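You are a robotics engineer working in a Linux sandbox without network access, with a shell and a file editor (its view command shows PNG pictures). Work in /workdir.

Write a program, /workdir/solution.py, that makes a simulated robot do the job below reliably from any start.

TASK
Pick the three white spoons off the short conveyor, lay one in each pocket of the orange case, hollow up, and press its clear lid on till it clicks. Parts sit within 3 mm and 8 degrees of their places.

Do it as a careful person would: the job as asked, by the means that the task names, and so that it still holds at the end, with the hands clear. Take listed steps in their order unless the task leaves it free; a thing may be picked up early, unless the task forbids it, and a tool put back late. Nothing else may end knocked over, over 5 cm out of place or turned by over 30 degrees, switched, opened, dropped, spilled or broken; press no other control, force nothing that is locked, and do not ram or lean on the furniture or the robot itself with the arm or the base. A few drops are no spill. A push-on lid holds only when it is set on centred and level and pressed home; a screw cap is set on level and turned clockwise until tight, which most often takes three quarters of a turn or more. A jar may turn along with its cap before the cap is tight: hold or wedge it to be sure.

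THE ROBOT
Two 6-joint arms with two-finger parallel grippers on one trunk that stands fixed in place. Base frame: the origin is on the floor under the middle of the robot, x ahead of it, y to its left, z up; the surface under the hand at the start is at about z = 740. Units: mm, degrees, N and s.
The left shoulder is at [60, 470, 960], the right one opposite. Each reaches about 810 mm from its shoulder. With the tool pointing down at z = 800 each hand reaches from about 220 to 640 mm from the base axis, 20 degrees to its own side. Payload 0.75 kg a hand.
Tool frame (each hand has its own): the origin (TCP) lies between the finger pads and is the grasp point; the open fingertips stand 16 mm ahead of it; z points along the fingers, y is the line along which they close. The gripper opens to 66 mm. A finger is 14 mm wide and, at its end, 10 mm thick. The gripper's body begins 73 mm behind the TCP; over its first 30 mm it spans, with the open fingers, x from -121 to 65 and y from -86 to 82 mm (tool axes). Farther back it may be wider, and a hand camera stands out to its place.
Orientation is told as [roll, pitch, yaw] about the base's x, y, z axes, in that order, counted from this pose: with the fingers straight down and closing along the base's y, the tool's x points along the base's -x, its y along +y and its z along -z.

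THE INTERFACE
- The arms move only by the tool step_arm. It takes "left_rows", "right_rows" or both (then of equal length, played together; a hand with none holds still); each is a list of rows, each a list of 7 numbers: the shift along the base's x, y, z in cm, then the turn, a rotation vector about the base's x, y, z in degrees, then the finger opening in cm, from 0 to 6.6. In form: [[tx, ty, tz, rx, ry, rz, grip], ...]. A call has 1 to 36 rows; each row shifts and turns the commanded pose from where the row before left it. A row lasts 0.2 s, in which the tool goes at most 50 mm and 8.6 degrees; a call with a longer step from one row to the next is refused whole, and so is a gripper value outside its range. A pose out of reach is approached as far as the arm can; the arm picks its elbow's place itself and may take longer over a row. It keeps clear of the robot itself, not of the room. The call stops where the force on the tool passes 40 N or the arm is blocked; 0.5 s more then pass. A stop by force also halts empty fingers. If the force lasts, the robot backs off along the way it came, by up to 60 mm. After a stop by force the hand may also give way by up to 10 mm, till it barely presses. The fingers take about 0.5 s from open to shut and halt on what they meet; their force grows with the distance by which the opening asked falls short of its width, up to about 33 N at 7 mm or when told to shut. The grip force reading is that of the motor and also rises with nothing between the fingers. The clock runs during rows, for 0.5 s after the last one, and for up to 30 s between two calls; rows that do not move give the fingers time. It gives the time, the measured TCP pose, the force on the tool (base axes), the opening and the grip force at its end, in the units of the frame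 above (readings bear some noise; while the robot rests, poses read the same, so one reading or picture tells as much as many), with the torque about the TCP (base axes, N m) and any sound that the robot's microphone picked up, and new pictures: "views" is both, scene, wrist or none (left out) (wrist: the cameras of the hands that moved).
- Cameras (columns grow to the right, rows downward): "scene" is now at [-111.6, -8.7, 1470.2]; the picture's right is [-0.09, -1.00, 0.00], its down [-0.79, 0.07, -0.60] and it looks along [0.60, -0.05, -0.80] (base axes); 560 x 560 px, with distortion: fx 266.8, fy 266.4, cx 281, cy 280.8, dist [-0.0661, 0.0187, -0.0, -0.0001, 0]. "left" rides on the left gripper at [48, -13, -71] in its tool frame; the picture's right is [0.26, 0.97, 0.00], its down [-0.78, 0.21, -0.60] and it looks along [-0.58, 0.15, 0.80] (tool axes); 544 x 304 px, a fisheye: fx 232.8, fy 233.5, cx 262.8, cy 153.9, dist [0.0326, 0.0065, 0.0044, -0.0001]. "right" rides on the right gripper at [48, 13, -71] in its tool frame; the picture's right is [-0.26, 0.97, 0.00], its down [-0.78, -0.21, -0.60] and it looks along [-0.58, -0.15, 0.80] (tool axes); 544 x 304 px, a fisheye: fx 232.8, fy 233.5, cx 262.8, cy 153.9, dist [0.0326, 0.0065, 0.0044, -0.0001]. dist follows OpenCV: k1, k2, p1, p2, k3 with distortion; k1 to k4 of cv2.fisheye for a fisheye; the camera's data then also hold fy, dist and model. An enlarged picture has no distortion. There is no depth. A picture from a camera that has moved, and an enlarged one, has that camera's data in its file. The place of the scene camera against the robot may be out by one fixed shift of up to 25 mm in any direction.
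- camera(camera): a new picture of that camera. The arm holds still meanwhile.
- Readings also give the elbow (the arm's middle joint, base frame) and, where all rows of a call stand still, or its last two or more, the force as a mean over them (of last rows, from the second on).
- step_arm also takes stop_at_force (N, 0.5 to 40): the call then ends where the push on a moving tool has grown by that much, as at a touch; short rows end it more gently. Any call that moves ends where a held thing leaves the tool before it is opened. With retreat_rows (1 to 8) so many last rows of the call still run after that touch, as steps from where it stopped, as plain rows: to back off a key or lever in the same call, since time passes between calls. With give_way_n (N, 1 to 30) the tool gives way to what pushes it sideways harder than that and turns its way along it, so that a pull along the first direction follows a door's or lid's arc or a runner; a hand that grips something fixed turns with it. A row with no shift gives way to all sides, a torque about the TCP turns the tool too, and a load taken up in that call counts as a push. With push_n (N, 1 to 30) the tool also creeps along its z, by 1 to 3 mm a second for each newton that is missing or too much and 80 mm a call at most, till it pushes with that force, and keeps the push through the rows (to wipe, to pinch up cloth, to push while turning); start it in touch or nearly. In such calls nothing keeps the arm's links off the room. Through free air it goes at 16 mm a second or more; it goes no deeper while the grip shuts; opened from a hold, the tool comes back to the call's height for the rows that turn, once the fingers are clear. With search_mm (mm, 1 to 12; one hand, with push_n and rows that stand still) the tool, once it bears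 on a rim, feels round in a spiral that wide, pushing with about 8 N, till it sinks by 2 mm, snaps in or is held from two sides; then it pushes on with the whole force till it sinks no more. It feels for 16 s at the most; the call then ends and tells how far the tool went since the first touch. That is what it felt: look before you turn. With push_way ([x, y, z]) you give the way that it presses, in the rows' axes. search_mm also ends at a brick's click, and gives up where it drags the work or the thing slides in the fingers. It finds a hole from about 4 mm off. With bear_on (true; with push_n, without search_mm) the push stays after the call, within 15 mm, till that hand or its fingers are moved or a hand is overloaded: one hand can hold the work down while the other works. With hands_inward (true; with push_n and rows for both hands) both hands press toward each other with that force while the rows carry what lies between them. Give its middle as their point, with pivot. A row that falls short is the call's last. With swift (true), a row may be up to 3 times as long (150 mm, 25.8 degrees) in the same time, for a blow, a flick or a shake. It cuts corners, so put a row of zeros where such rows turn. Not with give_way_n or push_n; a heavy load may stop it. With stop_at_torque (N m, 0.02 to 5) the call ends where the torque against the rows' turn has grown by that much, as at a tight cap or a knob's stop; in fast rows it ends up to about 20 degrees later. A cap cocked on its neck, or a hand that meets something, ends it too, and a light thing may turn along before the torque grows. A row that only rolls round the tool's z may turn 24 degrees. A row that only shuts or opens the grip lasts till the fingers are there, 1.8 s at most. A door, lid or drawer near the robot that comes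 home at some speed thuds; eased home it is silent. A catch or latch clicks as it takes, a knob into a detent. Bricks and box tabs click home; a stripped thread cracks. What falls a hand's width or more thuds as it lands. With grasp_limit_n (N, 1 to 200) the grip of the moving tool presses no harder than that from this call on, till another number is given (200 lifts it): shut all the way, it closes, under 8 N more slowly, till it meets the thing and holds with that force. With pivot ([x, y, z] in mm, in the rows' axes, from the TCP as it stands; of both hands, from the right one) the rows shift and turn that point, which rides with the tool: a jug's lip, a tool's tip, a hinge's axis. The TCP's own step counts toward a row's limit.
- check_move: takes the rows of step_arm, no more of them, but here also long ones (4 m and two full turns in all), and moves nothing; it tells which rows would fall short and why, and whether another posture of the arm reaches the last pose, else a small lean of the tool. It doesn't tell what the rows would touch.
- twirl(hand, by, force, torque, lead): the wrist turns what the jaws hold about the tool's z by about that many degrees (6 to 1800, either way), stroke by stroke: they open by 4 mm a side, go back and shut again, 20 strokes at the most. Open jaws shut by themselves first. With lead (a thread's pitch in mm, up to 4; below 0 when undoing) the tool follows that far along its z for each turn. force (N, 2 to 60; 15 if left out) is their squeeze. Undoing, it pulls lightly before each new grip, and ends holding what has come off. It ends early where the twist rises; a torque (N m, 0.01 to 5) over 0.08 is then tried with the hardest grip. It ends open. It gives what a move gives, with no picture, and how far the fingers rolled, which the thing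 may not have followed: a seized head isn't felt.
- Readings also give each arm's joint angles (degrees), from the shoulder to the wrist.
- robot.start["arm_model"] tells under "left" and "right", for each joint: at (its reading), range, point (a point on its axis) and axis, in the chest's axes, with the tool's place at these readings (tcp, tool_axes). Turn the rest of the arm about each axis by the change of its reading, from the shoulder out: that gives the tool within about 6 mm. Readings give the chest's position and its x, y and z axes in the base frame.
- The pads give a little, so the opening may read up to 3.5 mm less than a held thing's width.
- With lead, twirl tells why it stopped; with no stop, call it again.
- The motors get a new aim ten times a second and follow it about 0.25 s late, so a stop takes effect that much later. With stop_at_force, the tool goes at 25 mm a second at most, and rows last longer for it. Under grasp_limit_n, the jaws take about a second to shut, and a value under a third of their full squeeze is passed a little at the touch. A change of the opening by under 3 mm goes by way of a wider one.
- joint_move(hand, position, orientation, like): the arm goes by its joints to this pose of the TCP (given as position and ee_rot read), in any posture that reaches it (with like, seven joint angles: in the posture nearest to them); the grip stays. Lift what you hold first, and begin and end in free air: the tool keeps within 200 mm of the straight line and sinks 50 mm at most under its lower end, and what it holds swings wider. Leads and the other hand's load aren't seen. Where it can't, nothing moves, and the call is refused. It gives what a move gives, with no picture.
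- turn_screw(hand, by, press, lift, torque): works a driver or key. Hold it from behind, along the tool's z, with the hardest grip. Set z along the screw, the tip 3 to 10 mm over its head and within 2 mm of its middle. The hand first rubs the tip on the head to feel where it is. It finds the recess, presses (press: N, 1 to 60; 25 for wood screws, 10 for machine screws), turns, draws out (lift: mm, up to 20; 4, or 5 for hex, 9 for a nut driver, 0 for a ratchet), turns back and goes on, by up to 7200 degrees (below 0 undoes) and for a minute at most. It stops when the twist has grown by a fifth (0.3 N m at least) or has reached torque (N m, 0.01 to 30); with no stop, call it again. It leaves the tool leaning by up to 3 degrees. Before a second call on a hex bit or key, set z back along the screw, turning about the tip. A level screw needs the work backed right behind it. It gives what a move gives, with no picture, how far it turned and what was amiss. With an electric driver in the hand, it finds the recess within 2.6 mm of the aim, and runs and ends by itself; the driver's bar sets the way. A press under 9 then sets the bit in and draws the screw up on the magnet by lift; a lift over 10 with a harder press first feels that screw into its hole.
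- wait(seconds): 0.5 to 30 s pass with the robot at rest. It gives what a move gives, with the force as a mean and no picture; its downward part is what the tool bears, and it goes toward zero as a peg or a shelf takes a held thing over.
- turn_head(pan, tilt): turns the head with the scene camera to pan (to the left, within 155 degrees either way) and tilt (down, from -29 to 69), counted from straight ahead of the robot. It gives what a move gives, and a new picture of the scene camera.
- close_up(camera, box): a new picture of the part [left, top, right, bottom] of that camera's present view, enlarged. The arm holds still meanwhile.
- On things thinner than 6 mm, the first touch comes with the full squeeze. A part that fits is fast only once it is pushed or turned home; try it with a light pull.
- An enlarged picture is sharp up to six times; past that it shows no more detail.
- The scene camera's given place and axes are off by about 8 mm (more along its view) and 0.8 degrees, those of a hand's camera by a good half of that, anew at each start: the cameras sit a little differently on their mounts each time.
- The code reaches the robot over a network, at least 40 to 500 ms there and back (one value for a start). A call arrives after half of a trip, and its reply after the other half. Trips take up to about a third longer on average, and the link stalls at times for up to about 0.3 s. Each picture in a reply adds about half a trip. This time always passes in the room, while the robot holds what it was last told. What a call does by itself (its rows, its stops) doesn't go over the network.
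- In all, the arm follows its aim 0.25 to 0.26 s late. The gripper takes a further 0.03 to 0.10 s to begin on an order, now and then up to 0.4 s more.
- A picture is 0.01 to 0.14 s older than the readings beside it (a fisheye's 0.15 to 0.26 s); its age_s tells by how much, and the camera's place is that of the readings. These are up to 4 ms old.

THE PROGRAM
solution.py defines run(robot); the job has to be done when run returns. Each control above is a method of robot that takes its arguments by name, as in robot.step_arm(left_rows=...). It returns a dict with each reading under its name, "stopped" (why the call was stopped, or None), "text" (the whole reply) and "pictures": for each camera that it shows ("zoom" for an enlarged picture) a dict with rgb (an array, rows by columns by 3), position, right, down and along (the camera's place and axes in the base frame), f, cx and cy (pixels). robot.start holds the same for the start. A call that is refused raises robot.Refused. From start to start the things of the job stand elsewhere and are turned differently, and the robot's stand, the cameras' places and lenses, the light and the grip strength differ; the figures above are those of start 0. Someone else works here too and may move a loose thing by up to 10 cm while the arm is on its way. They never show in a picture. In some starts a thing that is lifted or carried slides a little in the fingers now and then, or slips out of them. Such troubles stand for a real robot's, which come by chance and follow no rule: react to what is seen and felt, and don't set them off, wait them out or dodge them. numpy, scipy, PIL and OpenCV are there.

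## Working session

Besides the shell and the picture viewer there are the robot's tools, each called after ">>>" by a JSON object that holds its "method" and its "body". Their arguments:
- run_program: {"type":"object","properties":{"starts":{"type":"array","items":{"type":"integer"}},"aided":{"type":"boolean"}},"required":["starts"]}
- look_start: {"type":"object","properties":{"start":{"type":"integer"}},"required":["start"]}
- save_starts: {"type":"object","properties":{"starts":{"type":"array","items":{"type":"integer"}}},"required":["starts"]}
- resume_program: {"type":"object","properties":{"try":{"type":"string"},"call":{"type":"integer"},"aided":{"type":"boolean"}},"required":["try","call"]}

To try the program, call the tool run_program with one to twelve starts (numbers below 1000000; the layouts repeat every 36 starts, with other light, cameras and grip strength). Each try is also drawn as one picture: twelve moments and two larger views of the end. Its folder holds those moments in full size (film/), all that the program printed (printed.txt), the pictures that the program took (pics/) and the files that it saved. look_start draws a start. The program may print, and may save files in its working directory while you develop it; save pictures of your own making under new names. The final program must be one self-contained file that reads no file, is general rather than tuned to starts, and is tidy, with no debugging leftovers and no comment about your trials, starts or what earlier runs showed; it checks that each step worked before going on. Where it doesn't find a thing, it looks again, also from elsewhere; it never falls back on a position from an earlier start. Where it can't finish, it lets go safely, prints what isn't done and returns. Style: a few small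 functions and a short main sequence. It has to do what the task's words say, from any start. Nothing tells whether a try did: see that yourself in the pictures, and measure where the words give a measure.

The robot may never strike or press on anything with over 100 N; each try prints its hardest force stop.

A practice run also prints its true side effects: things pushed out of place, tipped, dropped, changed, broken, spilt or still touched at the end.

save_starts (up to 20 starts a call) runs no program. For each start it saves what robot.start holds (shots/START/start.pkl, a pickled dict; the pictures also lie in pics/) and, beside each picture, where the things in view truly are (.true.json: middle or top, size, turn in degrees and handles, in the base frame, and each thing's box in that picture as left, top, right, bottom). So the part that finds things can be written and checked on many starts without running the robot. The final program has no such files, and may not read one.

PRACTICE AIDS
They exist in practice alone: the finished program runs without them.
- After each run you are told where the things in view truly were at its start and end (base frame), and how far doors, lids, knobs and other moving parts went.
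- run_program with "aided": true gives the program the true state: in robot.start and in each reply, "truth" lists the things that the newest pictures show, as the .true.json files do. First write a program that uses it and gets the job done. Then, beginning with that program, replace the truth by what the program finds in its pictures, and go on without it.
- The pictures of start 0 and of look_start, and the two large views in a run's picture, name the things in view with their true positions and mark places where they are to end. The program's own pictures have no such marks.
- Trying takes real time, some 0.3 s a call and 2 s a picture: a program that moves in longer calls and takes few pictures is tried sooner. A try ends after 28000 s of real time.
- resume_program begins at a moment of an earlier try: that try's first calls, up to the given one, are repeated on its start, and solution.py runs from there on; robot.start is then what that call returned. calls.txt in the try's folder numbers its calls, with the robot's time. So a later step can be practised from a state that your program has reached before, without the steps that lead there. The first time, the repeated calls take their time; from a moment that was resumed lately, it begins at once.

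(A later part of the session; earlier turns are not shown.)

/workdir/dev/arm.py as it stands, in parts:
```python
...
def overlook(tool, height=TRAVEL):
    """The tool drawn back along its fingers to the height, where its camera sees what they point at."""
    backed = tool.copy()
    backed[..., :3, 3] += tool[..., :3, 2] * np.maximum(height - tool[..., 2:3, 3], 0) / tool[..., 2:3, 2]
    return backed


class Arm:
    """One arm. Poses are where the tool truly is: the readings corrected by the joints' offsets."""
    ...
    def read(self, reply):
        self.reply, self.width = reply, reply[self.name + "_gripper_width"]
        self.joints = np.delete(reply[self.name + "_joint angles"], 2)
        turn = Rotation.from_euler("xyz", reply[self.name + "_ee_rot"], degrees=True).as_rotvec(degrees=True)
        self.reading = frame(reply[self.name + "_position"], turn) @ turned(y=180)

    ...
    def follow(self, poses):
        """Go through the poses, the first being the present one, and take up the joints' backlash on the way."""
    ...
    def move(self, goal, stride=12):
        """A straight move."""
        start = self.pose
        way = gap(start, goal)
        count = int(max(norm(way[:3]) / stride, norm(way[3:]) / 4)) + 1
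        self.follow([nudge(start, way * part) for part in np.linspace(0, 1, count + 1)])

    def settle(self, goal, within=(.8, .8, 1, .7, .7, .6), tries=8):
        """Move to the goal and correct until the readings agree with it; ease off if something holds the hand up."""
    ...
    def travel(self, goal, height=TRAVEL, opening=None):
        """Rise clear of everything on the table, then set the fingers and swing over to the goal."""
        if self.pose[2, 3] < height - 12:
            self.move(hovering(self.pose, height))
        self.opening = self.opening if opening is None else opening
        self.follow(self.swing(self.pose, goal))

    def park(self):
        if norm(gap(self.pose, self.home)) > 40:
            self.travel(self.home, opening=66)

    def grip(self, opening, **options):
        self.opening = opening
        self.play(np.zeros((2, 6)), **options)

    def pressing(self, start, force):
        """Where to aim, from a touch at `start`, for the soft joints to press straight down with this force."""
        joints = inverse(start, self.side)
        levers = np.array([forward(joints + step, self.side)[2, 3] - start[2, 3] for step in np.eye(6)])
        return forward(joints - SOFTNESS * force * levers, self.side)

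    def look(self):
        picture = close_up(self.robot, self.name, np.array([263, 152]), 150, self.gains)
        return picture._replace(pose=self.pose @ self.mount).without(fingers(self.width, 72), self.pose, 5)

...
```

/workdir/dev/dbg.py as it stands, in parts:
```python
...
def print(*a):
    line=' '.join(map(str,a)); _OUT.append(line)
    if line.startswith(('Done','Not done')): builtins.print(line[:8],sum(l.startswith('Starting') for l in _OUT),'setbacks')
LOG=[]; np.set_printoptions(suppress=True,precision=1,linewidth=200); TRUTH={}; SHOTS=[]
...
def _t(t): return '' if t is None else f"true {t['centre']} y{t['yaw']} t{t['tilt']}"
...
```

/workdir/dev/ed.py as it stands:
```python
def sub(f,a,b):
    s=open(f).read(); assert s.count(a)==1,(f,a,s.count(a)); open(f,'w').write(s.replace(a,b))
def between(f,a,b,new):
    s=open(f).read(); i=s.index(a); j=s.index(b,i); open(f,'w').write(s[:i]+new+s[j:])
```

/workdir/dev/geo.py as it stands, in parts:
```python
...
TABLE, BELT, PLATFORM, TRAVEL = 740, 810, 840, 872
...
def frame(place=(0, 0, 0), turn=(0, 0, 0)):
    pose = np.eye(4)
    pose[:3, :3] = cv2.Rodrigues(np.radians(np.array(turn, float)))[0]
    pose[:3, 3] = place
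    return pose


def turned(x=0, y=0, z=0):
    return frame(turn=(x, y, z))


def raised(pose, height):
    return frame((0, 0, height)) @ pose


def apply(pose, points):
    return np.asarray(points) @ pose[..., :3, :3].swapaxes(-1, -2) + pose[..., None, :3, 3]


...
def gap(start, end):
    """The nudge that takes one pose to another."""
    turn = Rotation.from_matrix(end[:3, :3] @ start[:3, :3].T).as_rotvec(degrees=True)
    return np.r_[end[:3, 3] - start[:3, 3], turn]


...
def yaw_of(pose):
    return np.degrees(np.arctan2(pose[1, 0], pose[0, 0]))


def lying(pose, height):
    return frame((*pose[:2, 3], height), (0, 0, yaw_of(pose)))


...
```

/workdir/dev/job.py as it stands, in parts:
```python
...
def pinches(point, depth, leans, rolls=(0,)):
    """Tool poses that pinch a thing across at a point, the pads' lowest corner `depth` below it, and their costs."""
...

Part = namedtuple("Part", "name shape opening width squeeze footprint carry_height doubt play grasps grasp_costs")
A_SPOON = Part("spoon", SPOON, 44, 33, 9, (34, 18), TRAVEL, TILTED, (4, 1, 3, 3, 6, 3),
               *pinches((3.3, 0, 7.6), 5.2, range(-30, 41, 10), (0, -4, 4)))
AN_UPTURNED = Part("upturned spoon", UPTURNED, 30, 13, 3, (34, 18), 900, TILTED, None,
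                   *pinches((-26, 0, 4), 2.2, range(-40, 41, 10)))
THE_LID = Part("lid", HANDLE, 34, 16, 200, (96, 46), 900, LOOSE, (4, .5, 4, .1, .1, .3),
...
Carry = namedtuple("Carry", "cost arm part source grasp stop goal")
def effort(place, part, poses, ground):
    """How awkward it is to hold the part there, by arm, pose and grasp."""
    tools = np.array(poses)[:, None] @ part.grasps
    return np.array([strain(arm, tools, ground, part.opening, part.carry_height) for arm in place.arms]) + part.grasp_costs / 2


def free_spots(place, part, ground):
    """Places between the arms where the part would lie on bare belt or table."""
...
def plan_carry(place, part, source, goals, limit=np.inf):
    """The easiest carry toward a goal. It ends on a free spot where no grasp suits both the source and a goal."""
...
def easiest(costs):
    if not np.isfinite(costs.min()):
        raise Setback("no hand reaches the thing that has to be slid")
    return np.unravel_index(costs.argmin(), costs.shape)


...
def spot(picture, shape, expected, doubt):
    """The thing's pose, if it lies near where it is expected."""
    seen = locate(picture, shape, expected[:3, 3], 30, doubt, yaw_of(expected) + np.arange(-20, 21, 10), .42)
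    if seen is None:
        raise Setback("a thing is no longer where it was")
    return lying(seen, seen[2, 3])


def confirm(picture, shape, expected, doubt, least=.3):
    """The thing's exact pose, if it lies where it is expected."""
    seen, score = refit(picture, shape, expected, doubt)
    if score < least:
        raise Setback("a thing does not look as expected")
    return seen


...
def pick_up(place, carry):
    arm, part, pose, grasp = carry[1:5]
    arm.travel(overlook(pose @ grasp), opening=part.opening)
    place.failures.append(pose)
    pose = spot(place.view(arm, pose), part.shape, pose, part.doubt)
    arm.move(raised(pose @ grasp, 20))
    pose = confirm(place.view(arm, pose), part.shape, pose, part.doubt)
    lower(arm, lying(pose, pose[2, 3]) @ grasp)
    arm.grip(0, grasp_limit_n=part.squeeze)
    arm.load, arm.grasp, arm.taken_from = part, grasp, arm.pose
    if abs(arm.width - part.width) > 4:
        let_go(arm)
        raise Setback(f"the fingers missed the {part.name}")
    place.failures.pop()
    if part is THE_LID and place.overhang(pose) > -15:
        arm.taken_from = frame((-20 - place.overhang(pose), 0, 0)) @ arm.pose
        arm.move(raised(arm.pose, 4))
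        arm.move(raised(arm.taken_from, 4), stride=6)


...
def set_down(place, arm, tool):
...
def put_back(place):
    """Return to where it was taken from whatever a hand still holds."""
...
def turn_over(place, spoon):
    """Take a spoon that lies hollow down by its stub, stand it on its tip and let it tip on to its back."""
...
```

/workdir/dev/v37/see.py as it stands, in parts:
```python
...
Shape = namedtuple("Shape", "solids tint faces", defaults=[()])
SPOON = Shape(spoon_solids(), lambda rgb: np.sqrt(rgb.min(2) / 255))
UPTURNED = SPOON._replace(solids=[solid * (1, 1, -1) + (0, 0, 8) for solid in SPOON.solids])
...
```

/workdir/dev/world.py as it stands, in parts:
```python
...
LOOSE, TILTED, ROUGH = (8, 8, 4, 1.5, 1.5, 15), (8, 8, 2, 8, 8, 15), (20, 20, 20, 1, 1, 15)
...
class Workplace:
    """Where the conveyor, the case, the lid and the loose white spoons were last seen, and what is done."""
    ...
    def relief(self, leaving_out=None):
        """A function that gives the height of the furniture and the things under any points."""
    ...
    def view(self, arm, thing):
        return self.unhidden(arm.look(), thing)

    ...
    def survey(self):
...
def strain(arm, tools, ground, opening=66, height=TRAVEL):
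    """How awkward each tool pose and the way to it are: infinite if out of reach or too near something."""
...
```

>>> {"method": "resume_program", "body": {"try": "044_start104", "call": 125, "aided": true}}

```text
start 104: the program ran to its end; ended at 683 s after 125 calls; force stops 0; side effects: none; picture: runs/048_start104/film.png
truly, at the start (base frame, mm): spoon case middle [352.0, 167.0, 750.0], turned -73.0 degrees; long spoon middle [501.0, 242.0, 814.0], turned 106.0 degrees; long spoon middle [502.0, 69.0, 814.0], turned 163.0 degrees; long spoon middle [496.0, -15.0, 814.0], turned -81.0 degrees; case lid middle [328.0, -142.0, 757.0], turned -102.0 degrees; long scorched spoon middle [500.0, -150.0, 814.0], turned -160.0 degrees; long scorched spoon middle [505.0, 145.0, 814.0], turned 38.0 degrees
truly, at the end (base frame, mm): spoon case middle [343.0, 164.0, 750.0], turned -76.0 degrees; long spoon middle [327.0, 222.0, 758.0], turned 13.0 degrees; long spoon middle [344.0, 163.0, 758.0], turned 14.0 degrees; long spoon middle [500.0, 62.0, 814.0], turned 32.0 degrees; case lid middle [328.0, -142.0, 757.0], turned -102.0 degrees; long scorched spoon middle [505.0, 145.0, 814.0], turned 38.0 degrees; long scorched spoon middle [500.0, -150.0, 814.0], turned -160.0 degrees; door lever middle [672.0, 712.0, 1021.0], turned to -0.0 degrees (shut 0.0, open 40.0)
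truly, parts that move: door lever turns from 0 (shut) to 40 (open) degrees: -0 at the start, -0 to -0 on the way, -0 at the end
Done: th 0 setbacks
```

```bash
cd /workdir; d=$(ls -d runs/048*); grep -E "^TRY|survey|Starting" $d/dbg.txt | cut -c1-200
```

```text
survey 4 389.9 case (340.0 164.7 740.1 y-76.6 r0.2 p0.0) lid (325.5 -139.0 740.0 y78.3 r-0.0 p-0.0) [(475, -9, 810, -73)] {0, 1} tilts []
survey 23 457.8 case (340.0 164.7 740.1 y-76.6 r0.2 p0.0) lid (325.5 -138.9 740.0 y78.0 r-0.0 p-0.0) [(479, 44, 810, 24)] {0, 1} UPTURNED (478.8 44.1 810.3 y24.1 r0.0 p0.0) tilts [((482.0, 42.0, 814.0
TRY none -26 0
TRY -26 20 1 2 9 left [0.5 0.5 1. ] 1.1 14.2 LOST
TRY -26 -20 0 2 9 left [-0.9 -0.7  1.2] 1.4 14.3 LOST
TRY -26 40 1 2 9 right [-0.   0.8  1. ] 1.0 14.9 held 14.8 14.8 true [488.0, 49.0, 821.0] y43.0 t180
TRY -26 -40 0 2 9 right [0.4 2.1 1.1] 1.1 15.3 held 15.4 15.0 true [487.0, 54.0, 826.0] y41.0 t179
TRY none -26 20
TRY -26 -20 0 1 5 right [ 0.9 -0.5  1.1] 1.1 14.6 LOST
TRY none -26 35
TRY -26 -35 0 1 5 right [-0.1  0.1  1.1] 1.1 14.8 held 14.8 14.8 true [493.0, 57.0, 825.0] y36.0 t179
TRY none 3.5 0
TRY none 3.5 10
TRY none 3.5 -10
TRY none 3.5 25
TRY none 3.5 -25
TRY none 3.5 0
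TRY none 3.5 5
TRY none -26 20
TRY -26 -20 0 4 15 right [-0.3 -0.5  0.9] 0.8 13.5 LOST
TRY none -26 0
TRY none 3.5 0
```

```bash
cd /workdir; mkdir -p dev/v44; cp dev/{geo,see,arm,world,job}.py dev/v44/; cd dev; python3 - <<'E'
from ed import *
sub('job.py','''Part = namedtuple(''','''def stub_pinches():
    """Pinches in which the pads' lowest corner is the first to meet the upturned stub, which narrows upward."""
    poses, costs = pinches((-26, 0, 0), -2, (-42, -36, -25, -12, 12, 25, 36, 42))
    steep = (poses[:, 0, 2] < 0) | (poses[:, 0, 2] > .55)
    return poses[steep], costs[steep]


Part = namedtuple(''')
sub('job.py','''UPTURNED, 30, 13, 3, (34, 18), 900, TILTED, None,
                   *pinches((-26, 0, 4), 2.2, range(-40, 41, 10)))''','''UPTURNED, 30, 15, 8, (34, 18), 900, TILTED, None, *stub_pinches())''')
sub('job.py','''    arm.grip(0, grasp_limit_n=part.squeeze)
''','''    if part is AN_UPTURNED:
        arm.follow([arm.pose, arm.pressing(arm.pose, 2.5)])
    arm.grip(0, grasp_limit_n=part.squeeze)
''')
E
cat > x6.py <<'E'
_adv=advance; _todo=[7]; _rng=np.random.default_rng(5)
_UP=A_SPOON._replace(carry_height=900)
def advance(place):
    put_back(place); place.survey()
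    if place.upturned: turn_over(place,place.upturned[0]); return False
    if not _todo[0]: return True
    if not place.spoons: return _adv(place)
    goals=free_spots(place,AN_UPTURNED,place.relief())@frame((34,0,0),(0,0,180))@turned(y=105)@frame((-34,0,-8))
    s=place.spoons[_rng.integers(len(place.spoons))]
    for k in (8,30,1000):
        c=plan_carry(place,_UP,s,_rng.permutation(goals)[:k])
        if np.isfinite(c.cost) and c.goal is not None: break
    print('REHEARSED flip ()'); _todo[0]-=c.goal is not None; pick_up(place,c); set_down(place,c.arm,c.stop@c.grasp)
    return False
E
cd ..; grep -m1 ^survey runs/044_start106/dbg.txt | cut -c1-200;  grep -m1 ^survey runs/044_start99/dbg.txt | cut -c1-200; n=$(grep -m1 ^survey runs/044_start106/dbg.txt | cut -d' ' -f2); python3 dev/res.py 044_start106 $n x6; echo $n
```

```text
survey 43 110.5 case (372.3 142.6 740.0 y-91.3 r0.0 p-0.0) lid (373.7 -92.1 740.0 y98.8 r-0.0 p-0.0) [(531, 283, 810, -93), (567, 53, 810, -19), (537, -65, 810, -59)] set() tilts []
survey 45 119.0 case (346.5 150.6 739.9 y-88.5 r0.0 p0.1) lid (347.6 -139.1 740.0 y61.1 r-0.0 p-0.0) [(488, 232, 810, 167), (488, -75, 810, -65), (529, 41, 810, -118)] set() tilts []
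43
```

>>> {"method": "resume_program", "body": {"try": "044_start106", "call": 43, "aided": true}}

```text
start 106: the program ran to its end; ended at 622 s after 163 calls; force stops 0; side effects: none; picture: runs/049_start106/film.png
truly, at the start (base frame, mm): spoon case middle [369.0, 144.0, 750.0], turned -91.0 degrees; long spoon middle [531.0, 287.0, 814.0], turned -91.0 degrees; long spoon middle [570.0, 54.0, 814.0], turned -20.0 degrees; long spoon middle [540.0, -67.0, 814.0], turned -60.0 degrees; case lid middle [371.0, -94.0, 757.0], turned 99.0 degrees; long scorched spoon middle [550.0, -150.0, 814.0], turned -160.0 degrees; long scorched spoon middle [555.0, 145.0, 814.0], turned 38.0 degrees
truly, at the end (base frame, mm): spoon case middle [369.0, 144.0, 750.0], turned -91.0 degrees; long spoon middle [531.0, 287.0, 814.0], turned -91.0 degrees; long spoon middle [512.0, 189.0, 814.0], turned -10.0 degrees; long spoon middle [560.0, -89.0, 814.0], turned -48.0 degrees; case lid middle [371.0, -94.0, 757.0], turned 99.0 degrees
Done: th 7 setbacks
```

```bash
cd /workdir; d=$(ls -d runs/049*); grep -E "^plan|survey|Starting|gripped|slid|REH" $d/dbg.txt | sed -e 's/case (.*lid ([^)]*)//' -e 's/ r-\?0.0 p-\?0.0//g' | cut -c1-170
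```

```text
survey 4 116.9  [(531, 283, 810, -93), (567, 53, 810, -19), (537, -65, 810, -59)] set() tilts []
REHEARSED flip ()
plan 4 spoon left cost 6.9 from (537.2 -65.1 809.8 y-59.2) lean 40 roll 0 to (520.7 -5.0 810.0 y0.0) None
    gripped 14 33.0 8.1
Starting the step again: stopped in row 4 (left hand): the held thing left the tool; the commanded pose is now the measured one
survey 21 171.3  [(531, 283, 810, -93), (566, 53, 810, -19), (548, -69, 810, -60)] set() tilts []
REHEARSED flip ()
plan 21 spoon left cost inf from (548.4 -69.4 809.9 y-59.9) lean -30 roll 0 to (499.8 -200.0 844.9 y180.0 r0.0 p-75.0) 0
Starting the step again: the fingers missed the spoon
survey 39 229.3  [(551, -83, 810, -46), (531, 283, 810, -93), (567, 53, 810, -19)] set() tilts []
REHEARSED flip ()
plan 39 spoon left cost inf from (550.9 -82.8 809.8 y-46.3) lean -30 roll 0 to (577.7 -20.0 844.9 y-0.0 r0.0 p-75.0) 0
Starting the step again: the fingers missed the spoon
survey 58 287.1  [(531, 283, 810, -93), (552, -83, 810, -46), (567, 53, 810, -19)] set() tilts []
REHEARSED flip ()
plan 58 spoon left cost 8.4 from (566.6 52.9 809.9 y-19.3) lean -30 roll -4 to (564.6 -13.5 844.9 y-15.0 r0.0 p-75.0) 5
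    gripped 65 32.9 8.4
Starting the step again: stopped in row 4 (left hand): the held thing left the tool; the commanded pose is now the measured one
survey 72 327.2  [(531, 283, 810, -93), (552, -83, 810, -46), (592, 91, 810, -62)] set() tilts []
REHEARSED flip ()
plan 72 spoon left cost 8.9 from (592.2 90.9 809.8 y-61.5) lean -30 roll -4 to (564.6 -13.5 844.9 y-15.0 r0.0 p-75.0) 3
    gripped 81 33.1 8.9
survey 92 383.6  [(531, 283, 810, -93), (552, -83, 810, -46), (526, -1, 810, -23)] set() UPTURNED (526.5 -1.1 810.3 y-23.0) tilts [((529.0, -1.0, 814.0), 180)]
plan 92 upturned spoon left cost 0.4 from (526.5 -1.1 810.3 y-23.0) lean 36 roll 0 to (559.9 197.3 843.5 y15.0 r0.0 p-80.0) 31
    gripped 104 12.6 7.2
survey 115 458.3  [(531, 283, 810, -93), (552, -83, 810, -46), (513, 186, 810, -8)] set() tilts []
REHEARSED flip ()
plan 115 spoon left cost inf from (552.2 -82.7 809.8 y-45.6) lean -30 roll 0 to (540.3 83.5 844.9 y120.0 r0.0 p-75.0) 0
Starting the step again: the fingers missed the spoon
survey 131 514.7  [(531, 283, 810, -93), (552, -83, 810, -46), (513, 186, 810, -8)] set() tilts []
REHEARSED flip ()
plan 131 spoon left cost 8.3 from (512.6 185.9 809.8 y-8.3) lean -30 roll 4 to (577.7 10.0 844.9 y-0.0 r0.0 p-75.0) 4
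    gripped 138 32.5 8.6
Starting the step again: stopped in row 4 (left hand): the held thing left the tool; the commanded pose is now the measured one
survey 145 560.6  [(531, 283, 810, -93), (552, -83, 810, -46), (512, 187, 809, -9)] set() tilts []
REHEARSED flip ()
plan 145 spoon left cost inf from (552.2 -82.7 809.8 y-45.6) lean -30 roll 0 to (529.3 56.8 844.9 y75.0 r0.0 p-75.0) 0
Starting the step again: the fingers missed the spoon
survey 163 619.2  [(556, -86, 810, -47), (531, 283, 810, -93), (512, 187, 809, -9)] set() tilts []
```

```bash
cd /workdir; cat > dev/x6.py <<'E'
_adv=advance; _todo=[6]; _rng=np.random.default_rng(5); _n=[0]
_g,_c=pinches((-24,0,0),-2,(-42,-36,-25,25,36,42))
_UP=AN_UPTURNED._replace(name='FLIP',shape=SPOON,grasps=_g,grasp_costs=_c,width=17,squeeze=5)
def advance(place):
    put_back(place); place.survey(); _n[0]+=1
    if _n[0]>16: return True
    if place.upturned: turn_over(place,place.upturned[0]); return False
    if not _todo[0]: return True
    goals=free_spots(place,AN_UPTURNED,place.relief())@frame((34,0,0),(0,0,180))@turned(y=105)@frame((-34,0,-8))
    ground=place.relief(); at_goal=effort(place,_UP,goals,ground); best=[]
    for s in place.spoons:
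        c=at_goal+effort(place,_UP,[s],place.relief(s))
        for a,k,g in np.argwhere(c<5): best.append(Carry(c[a,k,g],place.arms[a],_UP,s,_UP.grasps[g],goals[k],k))
    if not best: print('REHEARSED none'); return True
    c=best[_rng.integers(len(best))]; _todo[0]-=1; pick_up(place,c); set_down(place,c.arm,c.stop@c.grasp)
    return False
E
python3 dev/res.py 044_start106 43 x6
cat > dev/u.sh <<'E'
for d in /workdir/runs/$1*; do grep -E "^plan|survey|Starting|gripped|slid|REH" $d/dbg.txt | sed -e 's/case (.*lid ([^)]*)//' -e 's/ r-\?0.0 p-\?0.0//g' -e 's/; the commanded.*//' -e 's/UPTURNED ([^)]*)/UP/' -e 's/\.[0-9]\([ ,)]\)/\1/g'| cut -c1-150; done
E
```

```text
(no output)
```

>>> {"method": "resume_program", "body": {"try": "044_start106", "call": 43, "aided": true}}

```text
start 106: the program ran to its end; ended at 429 s after 99 calls; force stops 0; side effects: none; picture: runs/050_start106/film.png
truly, at the start (base frame, mm): spoon case middle [369.0, 144.0, 750.0], turned -91.0 degrees; long spoon middle [531.0, 287.0, 814.0], turned -91.0 degrees; long spoon middle [570.0, 54.0, 814.0], turned -20.0 degrees; long spoon middle [540.0, -67.0, 814.0], turned -60.0 degrees; case lid middle [371.0, -94.0, 757.0], turned 99.0 degrees; long scorched spoon middle [550.0, -150.0, 814.0], turned -160.0 degrees; long scorched spoon middle [555.0, 145.0, 814.0], turned 38.0 degrees
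truly, at the end (base frame, mm): spoon case middle [369.0, 144.0, 750.0], turned -91.0 degrees; long spoon middle [579.0, 271.0, 814.0], turned -42.0 degrees; long spoon middle [540.0, -67.0, 814.0], turned -60.0 degrees; case lid middle [371.0, -94.0, 757.0], turned 99.0 degrees; door lever middle [722.0, 711.0, 1021.0], turned to -0.0 degrees (shut 0.0, open 40.0)
truly, parts that move: door lever turns from 0 (shut) to 40 (open) degrees: -0 at the start, -0 to -0 on the way, -0 at the end
Done: th 6 setbacks
```

```bash
cd /workdir; bash dev/u.sh 050
```

```text
survey 4 116  [(531, 283, 810, -93), (567, 53, 810, -19), (537, -65, 810, -59)] set() tilts []
plan 4 FLIP left cost 2 from (566 52 809 y-19) lean 42 roll 0 to (573 -6 844 y-30 r0 p-75) 27
Starting the step again: the fingers missed the FLIP
survey 21 174  [(531, 283, 810, -93), (538, -65, 809, -57), (591, 45, 810, -20)] set() tilts []
plan 21 FLIP left cost 1 from (590 44 809 y-19) lean 36 roll 0 to (529 -6 844 y-75 r0 p-75) 42
Starting the step again: the fingers missed the FLIP
survey 40 234  [(531, 283, 810, -93), (538, -65, 809, -57), (597, 22, 810, -63)] set() tilts []
plan 40 FLIP left cost 2 from (531 282 809 y-92) lean 36 roll 0 to (532 7 844 y-90 r0 p-75) 8
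Starting the step again: the fingers missed the FLIP
survey 54 276  [(547, 282, 810, -62), (538, -65, 809, -57), (597, 22, 810, -63)] set() tilts []
plan 54 FLIP left cost 4 from (596 22 809 y-63) lean -42 roll 0 to (561 53 844 y-30 r0 p-75) 60
Starting the step again: the fingers missed the FLIP
survey 71 330  [(547, 282, 810, -63), (538, -65, 809, -57)] set() tilts []
plan 71 FLIP left cost 1 from (547 282 809 y-62) lean -25 roll 0 to (564 46 844 y-15 r0 p-75) 225
Starting the step again: the fingers missed the FLIP
survey 87 378  [(564, 279, 810, -41), (537, -65, 810, -59)] set() tilts []
plan 87 FLIP left cost 4 from (564 278 809 y-41) lean -42 roll 0 to (573 86 844 y30 r0 p-75) 280
Starting the step again: the fingers missed the FLIP
survey 99 425  [(578, 267, 810, -40), (538, -65, 809, -57)] set() tilts []
```

```bash
cd /workdir; python3 - <<'E'
s=open('dev/x6.py').read()
s=s.replace("_g,_c=pinches((-24,0,0),-2,(-42,-36,-25,25,36,42))","_g,_c=pinches((3.3,0,7.6),5.2,(-30,-20,20,30,40))")
s=s.replace("AN_UPTURNED._replace(name='FLIP',shape=SPOON,grasps=_g,grasp_costs=_c,width=17,squeeze=5)","A_SPOON._replace(name='FLIP',grasps=_g,grasp_costs=_c,carry_height=900)")
s=s.replace("np.argwhere(c<5)","np.argwhere(c<7)")
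s=s.replace("    ground=place.relief();","    goals=np.r_[goals,goals@turned(z=180)@frame((0,0,0))][:len(goals)]; ground=place.relief();")
open('dev/x6.py','w').write(s)
E
n=$(grep -m1 ^survey runs/044_start99/dbg.txt | cut -d' ' -f2); python3 dev/res.py 044_start99 $n x6; echo $n
```

```text
45
```

>>> {"method": "resume_program", "body": {"try": "044_start99", "call": 45, "aided": true}}

```text
start 99: the program ran to its end; ended at 297 s after 49 calls; force stops 0; side effects: none; picture: runs/051_start99/film.png
truly, at the start (base frame, mm): spoon case middle [343.0, 150.0, 750.0], turned -88.0 degrees; long spoon middle [490.0, 234.0, 814.0], turned 166.0 degrees; long spoon middle [532.0, 39.0, 814.0], turned -119.0 degrees; long spoon middle [482.0, -50.0, 814.0], turned -65.0 degrees; case lid middle [346.0, -144.0, 757.0], turned -119.0 degrees; long scorched spoon middle [500.0, -150.0, 814.0], turned -160.0 degrees; long scorched spoon middle [505.0, 145.0, 814.0], turned 38.0 degrees
truly, at the end (base frame, mm): spoon case middle [343.0, 150.0, 750.0], turned -88.0 degrees; long spoon middle [490.0, 234.0, 814.0], turned 166.0 degrees; long spoon middle [532.0, 39.0, 814.0], turned -119.0 degrees; long spoon middle [-17.0, -222.0, 50.0], turned 89.0 degrees; case lid middle [346.0, -144.0, 757.0], turned -119.0 degrees; door lever middle [672.0, 711.0, 1021.0], turned to -0.0 degrees (shut 0.0, open 40.0); long scorched spoon middle [500.0, -150.0, 814.0], turned -160.0 degrees; long scorched spoon middle [505.0, 145.0, 814.0], turned 38.0 degrees
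truly, parts that move: door lever turns from 0 (shut) to 40 (open) degrees: -0 at the start, -0 to -0 on the way, -0 at the end
Done: th 1 setbacks
```

```bash
cd /workdir; bash dev/u.sh 051
```

```text
survey 4 125  [(488, 232, 810, 167), (489, -75, 810, -63), (529, 41, 810, -118)] set() tilts []
plan 4 FLIP left cost 3 from (488 -74 809 y-62) lean 40 roll 0 to (348 10 774 y-0 r0 p-75) 91
    gripped 10 33 8.4
survey 21 190  [(488, 232, 810, 167), (529, 41, 810, -119), (398, 7, 740, -172)] set() UP tilts [((398, 4, 744), 180)]
    slid 28 left (396 4 765 y-179 r0 p-10) [-63.   0.   0.] 3.5
survey 33 245  [(488, 232, 810, 167), (529, 41, 810, -119), (357, 11, 741, 180)] set() UP tilts [((356, 8, 744), 180)]
plan 33 upturned spoon right cost 3 from (356 11 740 y179) lean -12 roll 0 to (471 -200 810 y0) None
    gripped 41 17 8.1
Starting the step again: stopped in row 8 (right hand): the held thing left the tool
survey 49 294  [(488, 232, 810, 167), (529, 41, 810, -118)] set() tilts []
REHEARSED none
```

```bash
cd /workdir; head -3 runs/051_start99/calls.txt; wc -l runs/051_start99/calls.txt; sed -n '74,82p' runs/051_start99/calls.txt | cut -c1-100
cat > dev/x5.py <<'E'
def _true():
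    t=[t for t in LOG[-1][2]['truth'] if t['name']=='long spoon' and t['tilt']>45]
    return t[0] if t else None
def advance(place):
    place.survey()
    spoon=place.upturned[0]; level=BELT if spoon[2,3]>790 else TABLE; place.spoons=[]
    T=[(3.5,0,2.5,9,9),(3.5,40,2.5,9,4),(3.5,0,2.5,9,4),(3.5,40,2.5,9,9),(3.5,30,2.5,9,4),(3.5,5,2.5,9,4),(3.5,15,2.5,9,4),(3.5,40,1,4,4),(3.5,0,1,4,4),(3.5,0,2.5,9,4),(6,40,4,9,3),(3.5,0,4,15,4)]
    for x,lean,force,sq,sq2 in T:
        g=pinches((x,0,0),0,(lean,-lean))[0]; ground=place.relief()
        c=np.array([strain(a,spoon@g,ground,44) for a in place.arms]); a,k=np.unravel_index(c.argmin(),c.shape); arm=place.arms[a]; g=g[k]
        if not np.isfinite(c.min()): print('TRY none',x,lean); continue
        try:
            place.arms[1-a].park()
            arm.travel(overlook(spoon@g),opening=44 if x>0 else 30)
            spoon=spot(place.view(arm,spoon),UPTURNED,spoon,TILTED)
            arm.move(raised(spoon@g,20))
            spoon=lying(confirm(place.view(arm,spoon),UPTURNED,spoon,TILTED),level); tool=spoon@g
            arm.settle(raised(tool,2),within=1.1,tries=4)
            arm.follow([arm.pose,arm.pressing(tool,force)]); e=gap(tool,arm.pose); op=arm.opening
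            arm.grip(0,grasp_limit_n=sq); w0=arm.width; e2=gap(tool,arm.pose)[2]
            if sq2!=sq: arm.grip(0,grasp_limit_n=sq2)
            w1=arm.width; o=''
            try:
                arm.follow([arm.pressing(tool,force),tool,raised(tool,7),raised(tool,16)]); o+=f'up {arm.width} '
                arm.move(raised(tool,16)@turned(z=12)); arm.move(raised(tool,16)@turned(z=-12)); arm.move(raised(tool,16)); arm.read(arm.robot.wait(seconds=5)); arm.look(); o+=f'held {arm.width} {_t(_true())}'
            except Setback: o+='LOST'
            print('TRY',x,lean,k,force,sq,sq2,arm.name,e[:5],f'{e2:.1f}',w0,w1,o)
            arm.move(raised(tool,3)); arm.grip(op); arm.move(raised(arm.pose,30))
        except Setback as s: print('TRY fail',x,lean,s)
    return True
E
python3 dev/res.py 044_start99 45 x5
```

```text
1 1.3 s turn_head
2 4.7 s step_arm
3 5.0 s close_up
94 runs/051_start99/calls.txt
74 239.3 s step_arm
75 245.1 s step_arm
76 245.3 s close_up
77 245.7 s close_up
78 247.4 s close_up
79 272.6 s step_arm
80 272.8 s close_up
81 275.4 s step_arm
82 275.6 s close_up
```

>>> {"method": "resume_program", "body": {"try": "051_start99", "call": 78, "aided": true}}

```text
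start 99: the program crashed; ended at 251 s after 4 calls; force stops 0; side effects: none; picture: runs/052_start99/film.png
truly, at the start (base frame, mm): spoon case middle [343.0, 150.0, 750.0], turned -88.0 degrees; long spoon middle [490.0, 234.0, 814.0], turned 166.0 degrees; long spoon middle [532.0, 39.0, 814.0], turned -119.0 degrees; long spoon middle [482.0, -50.0, 814.0], turned -65.0 degrees; case lid middle [346.0, -144.0, 757.0], turned -119.0 degrees; long scorched spoon middle [500.0, -150.0, 814.0], turned -160.0 degrees; long scorched spoon middle [505.0, 145.0, 814.0], turned 38.0 degrees
truly, at the end (base frame, mm): spoon case middle [343.0, 150.0, 750.0], turned -88.0 degrees; long spoon middle [490.0, 234.0, 814.0], turned 166.0 degrees; long spoon middle [532.0, 39.0, 814.0], turned -119.0 degrees; long spoon middle [326.0, 28.0, 744.0], turned -167.0 degrees; case lid middle [346.0, -144.0, 757.0], turned -119.0 degrees; door lever middle [672.0, 711.0, 1021.0], turned to -0.0 degrees (shut 0.0, open 40.0); long scorched spoon middle [500.0, -150.0, 814.0], turned -160.0 degrees; long scorched spoon middle [505.0, 145.0, 814.0], turned 38.0 degrees
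truly, parts that move: door lever turns from 0 (shut) to 40 (open) degrees: -0 at the start, -0 to -0 on the way, -0 at the end
Traceback (most recent call last):
  File "solution.py", line 1156, in run
    try: _run(robot)
         ~~~~^^^^^^^
  File "solution.py", line 1066, in run
    if advance(place):
       ~~~~~~~^^^^^^^
  File "solution.py", line 1164, in advance
    spoon=place.upturned[0]; level=BELT if spoon[2,3]>790 else TABLE; place.spoons=[]
          ~~~~~~~~~~~~~~^^^
IndexError: list index out of range
```

```bash
cd /workdir; d=$(ls -d runs/052*); grep -E "^TRY|survey|Starting" $d/dbg.txt | cut -c1-200
```

```text
survey 4 247.8 case (346.5 150.6 739.9 y-88.5 r0.0 p0.1) lid (347.6 -139.1 740.0 y60.7 r-0.0 p-0.0) [(488, 232, 810, 167), (529, 41, 810, -119), (328, 31, 740, -167)] set() tilts []
```

```bash
cd /workdir; python3 - <<'E'
s=open('dev/x5.py').read()
s=s.replace("""    place.survey()
""","""    put_back(place); place.survey()
    if not place.upturned:
        g,c=pinches((3.3,0,7.6),5.2,(-30,-20,20,30,40)); up=A_SPOON._replace(grasps=g,grasp_costs=c,carry_height=900)
        s=max(place.spoons,key=lambda s:s[1,3]); ground=place.relief(s)
        goals=np.array([frame((x,y,BELT),(0,0,a)) for x in(480,495) for y in(225,245) for a in range(0,360,10)])@frame((34,0,0),(0,0,180))@turned(y=105)@frame((-34,0,-8))
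        cost=effort(place,up,goals,ground)+effort(place,up,[s],ground); a,k,j=easiest(cost)
        c=Carry(cost.min(),place.arms[a],up,s,g[j],goals[k],k); pick_up(place,c); set_down(place,c.arm,c.stop@c.grasp); return False
""",1)
open('dev/x5.py','w').write(s)
E
python3 dev/res.py 044_start99 45 x5
```

```text
(no output)
```

>>> {"method": "resume_program", "body": {"try": "044_start99", "call": 45, "aided": true}}

```text
start 99: the program ran to its end; ended at 334 s after 31 calls; force stops 0; side effects: none; picture: runs/053_start99/film.png
truly, at the start (base frame, mm): spoon case middle [343.0, 150.0, 750.0], turned -88.0 degrees; long spoon middle [490.0, 234.0, 814.0], turned 166.0 degrees; long spoon middle [532.0, 39.0, 814.0], turned -119.0 degrees; long spoon middle [482.0, -50.0, 814.0], turned -65.0 degrees; case lid middle [346.0, -144.0, 757.0], turned -119.0 degrees; long scorched spoon middle [500.0, -150.0, 814.0], turned -160.0 degrees; long scorched spoon middle [505.0, 145.0, 814.0], turned 38.0 degrees
truly, at the end (base frame, mm): spoon case middle [343.0, 150.0, 750.0], turned -88.0 degrees; long spoon middle [490.0, 234.0, 814.0], turned 166.0 degrees; long spoon middle [532.0, 39.0, 814.0], turned -119.0 degrees; long spoon middle [491.0, -79.0, 814.0], turned -65.0 degrees; case lid middle [346.0, -144.0, 757.0], turned -119.0 degrees; door lever middle [672.0, 711.0, 1021.0], turned to -0.0 degrees (shut 0.0, open 40.0); long scorched spoon middle [500.0, -150.0, 814.0], turned -160.0 degrees; long scorched spoon middle [505.0, 145.0, 814.0], turned 38.0 degrees
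truly, parts that move: door lever turns from 0 (shut) to 40 (open) degrees: -0 at the start, -0 to -0 on the way, -0 at the end
Not done 10 setbacks
```

```bash
cd /workdir; d=$(ls -d runs/053*); grep -E "^TRY|survey|Starting" $d/dbg.txt | cut -c1-200
```

```text
survey 4 125.6 case (346.5 150.6 739.9 y-88.5 r0.0 p0.0) lid (347.5 -139.1 740.0 y60.1 r-0.0 p-0.0) [(488, 232, 810, 167), (489, -75, 810, -63), (529, 41, 810, -118)] set() tilts []
Starting the step again: no hand reaches the thing that has to be slid
survey 7 125.6 case (346.5 150.6 739.9 y-88.5 r0.0 p0.0) lid (347.5 -139.1 740.0 y60.5 r-0.0 p-0.0) [(488, 232, 810, 167), (489, -75, 810, -63), (529, 41, 810, -119)] set() tilts []
Starting the step again: no hand reaches the thing that has to be slid
survey 10 125.6 case (346.5 150.6 739.9 y-88.5 r0.0 p0.0) lid (347.5 -139.1 740.0 y61.5 r-0.0 p-0.0) [(488, 232, 810, 167), (488, -75, 810, -65), (529, 41, 810, -119)] set() tilts []
Starting the step again: no hand reaches the thing that has to be slid
survey 13 125.6 case (346.5 150.6 739.9 y-88.4 r0.0 p0.0) lid (347.5 -139.1 740.0 y60.7 r-0.0 p-0.0) [(488, 232, 810, 167), (489, -75, 810, -63), (529, 41, 810, -119)] set() tilts []
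Starting the step again: no hand reaches the thing that has to be slid
survey 16 125.6 case (346.5 150.6 739.9 y-88.4 r0.0 p0.1) lid (347.6 -139.1 740.0 y60.6 r-0.0 p-0.0) [(488, 232, 810, 167), (489, -75, 810, -63), (529, 41, 810, -119)] set() tilts []
Starting the step again: no hand reaches the thing that has to be slid
survey 19 125.6 case (346.5 150.6 739.9 y-88.5 r0.0 p0.0) lid (347.6 -139.0 740.0 y61.3 r-0.0 p-0.0) [(488, 232, 810, 167), (488, -75, 810, -65), (529, 41, 810, -119)] set() tilts []
Starting the step again: no hand reaches the thing that has to be slid
survey 22 125.6 case (346.5 150.6 739.9 y-88.5 r0.0 p0.1) lid (347.6 -139.1 740.0 y61.0 r-0.0 p-0.0) [(488, 232, 810, 167), (488, -75, 810, -65), (529, 41, 810, -119)] set() tilts []
Starting the step again: no hand reaches the thing that has to be slid
survey 25 125.6 case (346.5 150.6 739.9 y-88.5 r0.0 p0.1) lid (347.5 -139.1 740.0 y61.4 r-0.0 p-0.0) [(488, 232, 810, 167), (488, -75, 810, -65), (529, 41, 810, -118)] set() tilts []
Starting the step again: no hand reaches the thing that has to be slid
survey 28 125.6 case (346.5 150.6 739.9 y-88.5 r0.0 p0.0) lid (347.5 -139.1 740.0 y61.4 r-0.0 p-0.0) [(488, 232, 810, 167), (489, -75, 810, -63), (529, 41, 810, -119)] set() tilts []
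Starting the step again: no hand reaches the thing that has to be slid
survey 31 125.6 case (346.5 150.6 739.9 y-88.5 r0.0 p0.0) lid (347.6 -139.1 740.0 y61.2 r-0.0 p-0.0) [(488, 232, 810, 167), (489, -75, 810, -63), (529, 41, 810, -119)] set() tilts []
Starting the step again: no hand reaches the thing that has to be slid
```

```bash
cd /workdir; cat > dev/off.py <<'E'
"""offline place from a saved survey"""
import pickle
exec(''.join(open(f'/workdir/dev/{k}.py').read() for k in ['geo','see','arm','world','job']))
np.set_printoptions(suppress=True,precision=1,linewidth=200)
def load(run,n):
    v,arms=pickle.loads(pickle.load(open(f'/workdir/runs/{run}/states.pkl','rb'))[n]); p=Workplace.__new__(Workplace); vars(p).update(v)
    p.conveyor=Shape(p.conveyor,None); p.arms=[]
    for d in arms: a=Arm.__new__(Arm); vars(a).update(d); p.arms.append(a)
    return p
def _f(T): return f"({T[0,3]:.1f} {T[1,3]:.1f} {T[2,3]:.1f} y{yaw_of(T):.1f} p{np.degrees(np.arcsin(T[2,0])):.1f})"
E
cat > dev/o1.py <<'E'
from off import *
p=load('044_start99',45)
g,c=pinches((3.3,0,7.6),5.2,(-40,-30,-20,20,30,40)); up=A_SPOON._replace(grasps=g,grasp_costs=c,carry_height=900)
ground=p.relief(p.spoons[0]); print(p.belt[:3,3], apply(p.belt,p.conveyor.solids[0]).max(0))
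for x,y in((480,240),(470,280),(470,60),(340,10)):
  z=BELT if x>430 else TABLE
  for a in range(0,360,30):
    spot_=frame((x,y,z),(0,0,a)); goal=spot_@frame((34,0,0),(0,0,180))@turned(y=105)@frame((-34,0,-8))
    cs=[plan_carry(p,up,s,goal[None]) for s in p.spoons[:1]]
    v=effort(p,up._replace(grasps=pinches((3.5,0,0),0,(0,))[0],grasp_costs=0),[spot_],ground).min()
    print(x,y,a,[(round(c.cost,1),c.goal) for c in cs],round(v,1))
  break
E
cd dev; export OMP_NUM_THREADS=1; time python3 o1.py
```

```text
[491.5  52.  740. ] [558.5 338.2 810. ]
480 240 0 [(np.float64(2.9), None)] 0.0
480 240 30 [(np.float64(inf), np.int64(0))] 0.0
480 240 60 [(np.float64(inf), np.int64(0))] 0.0
480 240 90 [(np.float64(inf), np.int64(0))] 0.0
480 240 120 [(np.float64(inf), np.int64(0))] 0.0
480 240 150 [(np.float64(inf), np.int64(0))] 0.0
480 240 180 [(np.float64(inf), np.int64(0))] 0.0
480 240 210 [(np.float64(inf), np.int64(0))] 0.0
480 240 240 [(np.float64(inf), np.int64(0))] 0.0
480 240 270 [(np.float64(inf), np.int64(0))] 0.0
480 240 300 [(np.float64(inf), np.int64(0))] 0.0
480 240 330 [(np.float64(inf), np.int64(0))] 0.0
real	0m5.986s
user	0m5.585s
sys	0m0.357s
```

```bash
cd /workdir; python3 - <<'E'
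s=open('dev/x5.py').read()
a=s.index("        s=max(place.spoons"); b=s.index("    spoon=place.upturned[0]")
s=s[:a]+"""        goals=np.array([frame((x,y,BELT),(0,0,a)) for x in(480,495) for y in(235,250) for a in range(-20,21,10)])@frame((34,0,0),(0,0,180))@turned(y=105)@frame((-34,0,-8))
        c=min((plan_carry(place,up,s,goals) for s in place.spoons if s[1,3]>150 or max(t[1,3] for t in place.spoons)<=150),key=lambda c:c.cost); assert np.isfinite(c.cost)
        pick_up(place,c); set_down(place,c.arm,c.stop@c.grasp); return False
"""+s[b:]
s=s.replace("(-30,-20,20,30,40)","(-40,-30,-20,20,30,40)")
open('dev/x5.py','w').write(s)
E
python3 dev/res.py 044_start99 45 x5
```

```text
(no output)
```

>>> {"method": "resume_program", "body": {"try": "044_start99", "call": 45, "aided": true}}

```text
start 99: the program ran to its end; ended at 546 s after 167 calls; force stops 0; side effects: none; picture: runs/054_start99/film.png
truly, at the start (base frame, mm): spoon case middle [343.0, 150.0, 750.0], turned -88.0 degrees; long spoon middle [490.0, 234.0, 814.0], turned 166.0 degrees; long spoon middle [532.0, 39.0, 814.0], turned -119.0 degrees; long spoon middle [482.0, -50.0, 814.0], turned -65.0 degrees; case lid middle [346.0, -144.0, 757.0], turned -119.0 degrees; long scorched spoon middle [500.0, -150.0, 814.0], turned -160.0 degrees; long scorched spoon middle [505.0, 145.0, 814.0], turned 38.0 degrees
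truly, at the end (base frame, mm): spoon case middle [343.0, 150.0, 750.0], turned -88.0 degrees; long spoon middle [527.0, 249.0, 814.0], turned 15.0 degrees; long spoon middle [532.0, 39.0, 814.0], turned -119.0 degrees; long spoon middle [491.0, -79.0, 814.0], turned -65.0 degrees; case lid middle [346.0, -144.0, 757.0], turned -119.0 degrees; long scorched spoon middle [505.0, 143.0, 814.0], turned 35.0 degrees; long scorched spoon middle [500.0, -150.0, 814.0], turned -160.0 degrees
truly, parts that move: door lever turns from 0 (shut) to 40 (open) degrees: -0 at the start, -0 to -0 on the way, -0 at the end
Done: th 2 setbacks
```

```bash
cd /workdir; d=$(ls -d runs/054*); grep -E "^TRY|survey|Starting" $d/dbg.txt | sed -e 's/case (.*lid ([^)]*)//' | cut -c1-200
```

```text
survey 4 125.6  [(488, 232, 810, 167), (489, -75, 810, -63), (529, 41, 810, -118)] set() tilts []
survey 23 193.4  [(480, 187, 810, 32), (489, -75, 810, -63), (529, 41, 810, -118)] set() tilts []
Starting the step again: stopped in row 2 (left hand): the held thing left the tool; the commanded pose is now the measured one
survey 37 241.8  [(488, -75, 810, -65), (487, 190, 810, 51), (529, 41, 810, -119)] set() tilts []
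survey 55 300.9  [(488, -75, 810, -65), (461, 236, 810, -5), (529, 41, 810, -119)] set() tilts [((468.0, 242.0, 814.0), 180)]
Starting the step again: the fingers missed the spoon
survey 74 363.3  [(488, -75, 810, -65), (529, 41, 810, -119), (469, 241, 810, -3)] set() UPTURNED (468.6 241.3 810.3 y-3.5 r0.0 p0.0) tilts [((469.0, 244.0, 814.0), 180)]
TRY 3.5 0 0 2.5 9 9 left [-0.9  0.3  2.1 -0.1  0.3] 2.3 33.1 33.1 up 33.1 held 33.1 true [472.0, 244.0, 831.0] y-2.0 t179
TRY 3.5 40 2 2.5 9 4 left [ 1.1 -1.   1.5  0.2 -0.4] 1.5 33.0 33.3 up 33.3 held 33.3 true [470.0, 241.0, 829.0] y-5.0 t179
TRY 3.5 0 0 2.5 9 4 left [-0.4  0.5  2.   0.1 -0.1] 2.2 32.8 33.0 up 33.3 held 33.3 true [475.0, 240.0, 829.0] y1.0 t179
TRY 3.5 40 2 2.5 9 9 left [ 1.5 -0.4  1.4 -0.2 -0.3] 1.4 0.0 0.0 up 0.0 held 0.0 true [527.0, 249.0, 814.0] y15.0 t180
TRY fail 3.5 30 a thing is no longer where it was
TRY fail 3.5 5 a thing is no longer where it was
TRY fail 3.5 15 a thing is no longer where it was
TRY fail 3.5 40 a thing is no longer where it was
TRY fail 3.5 0 a thing is no longer where it was
TRY fail 3.5 0 a thing is no longer where it was
TRY fail 6 40 a thing is no longer where it was
TRY fail 3.5 0 a thing is no longer where it was
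```

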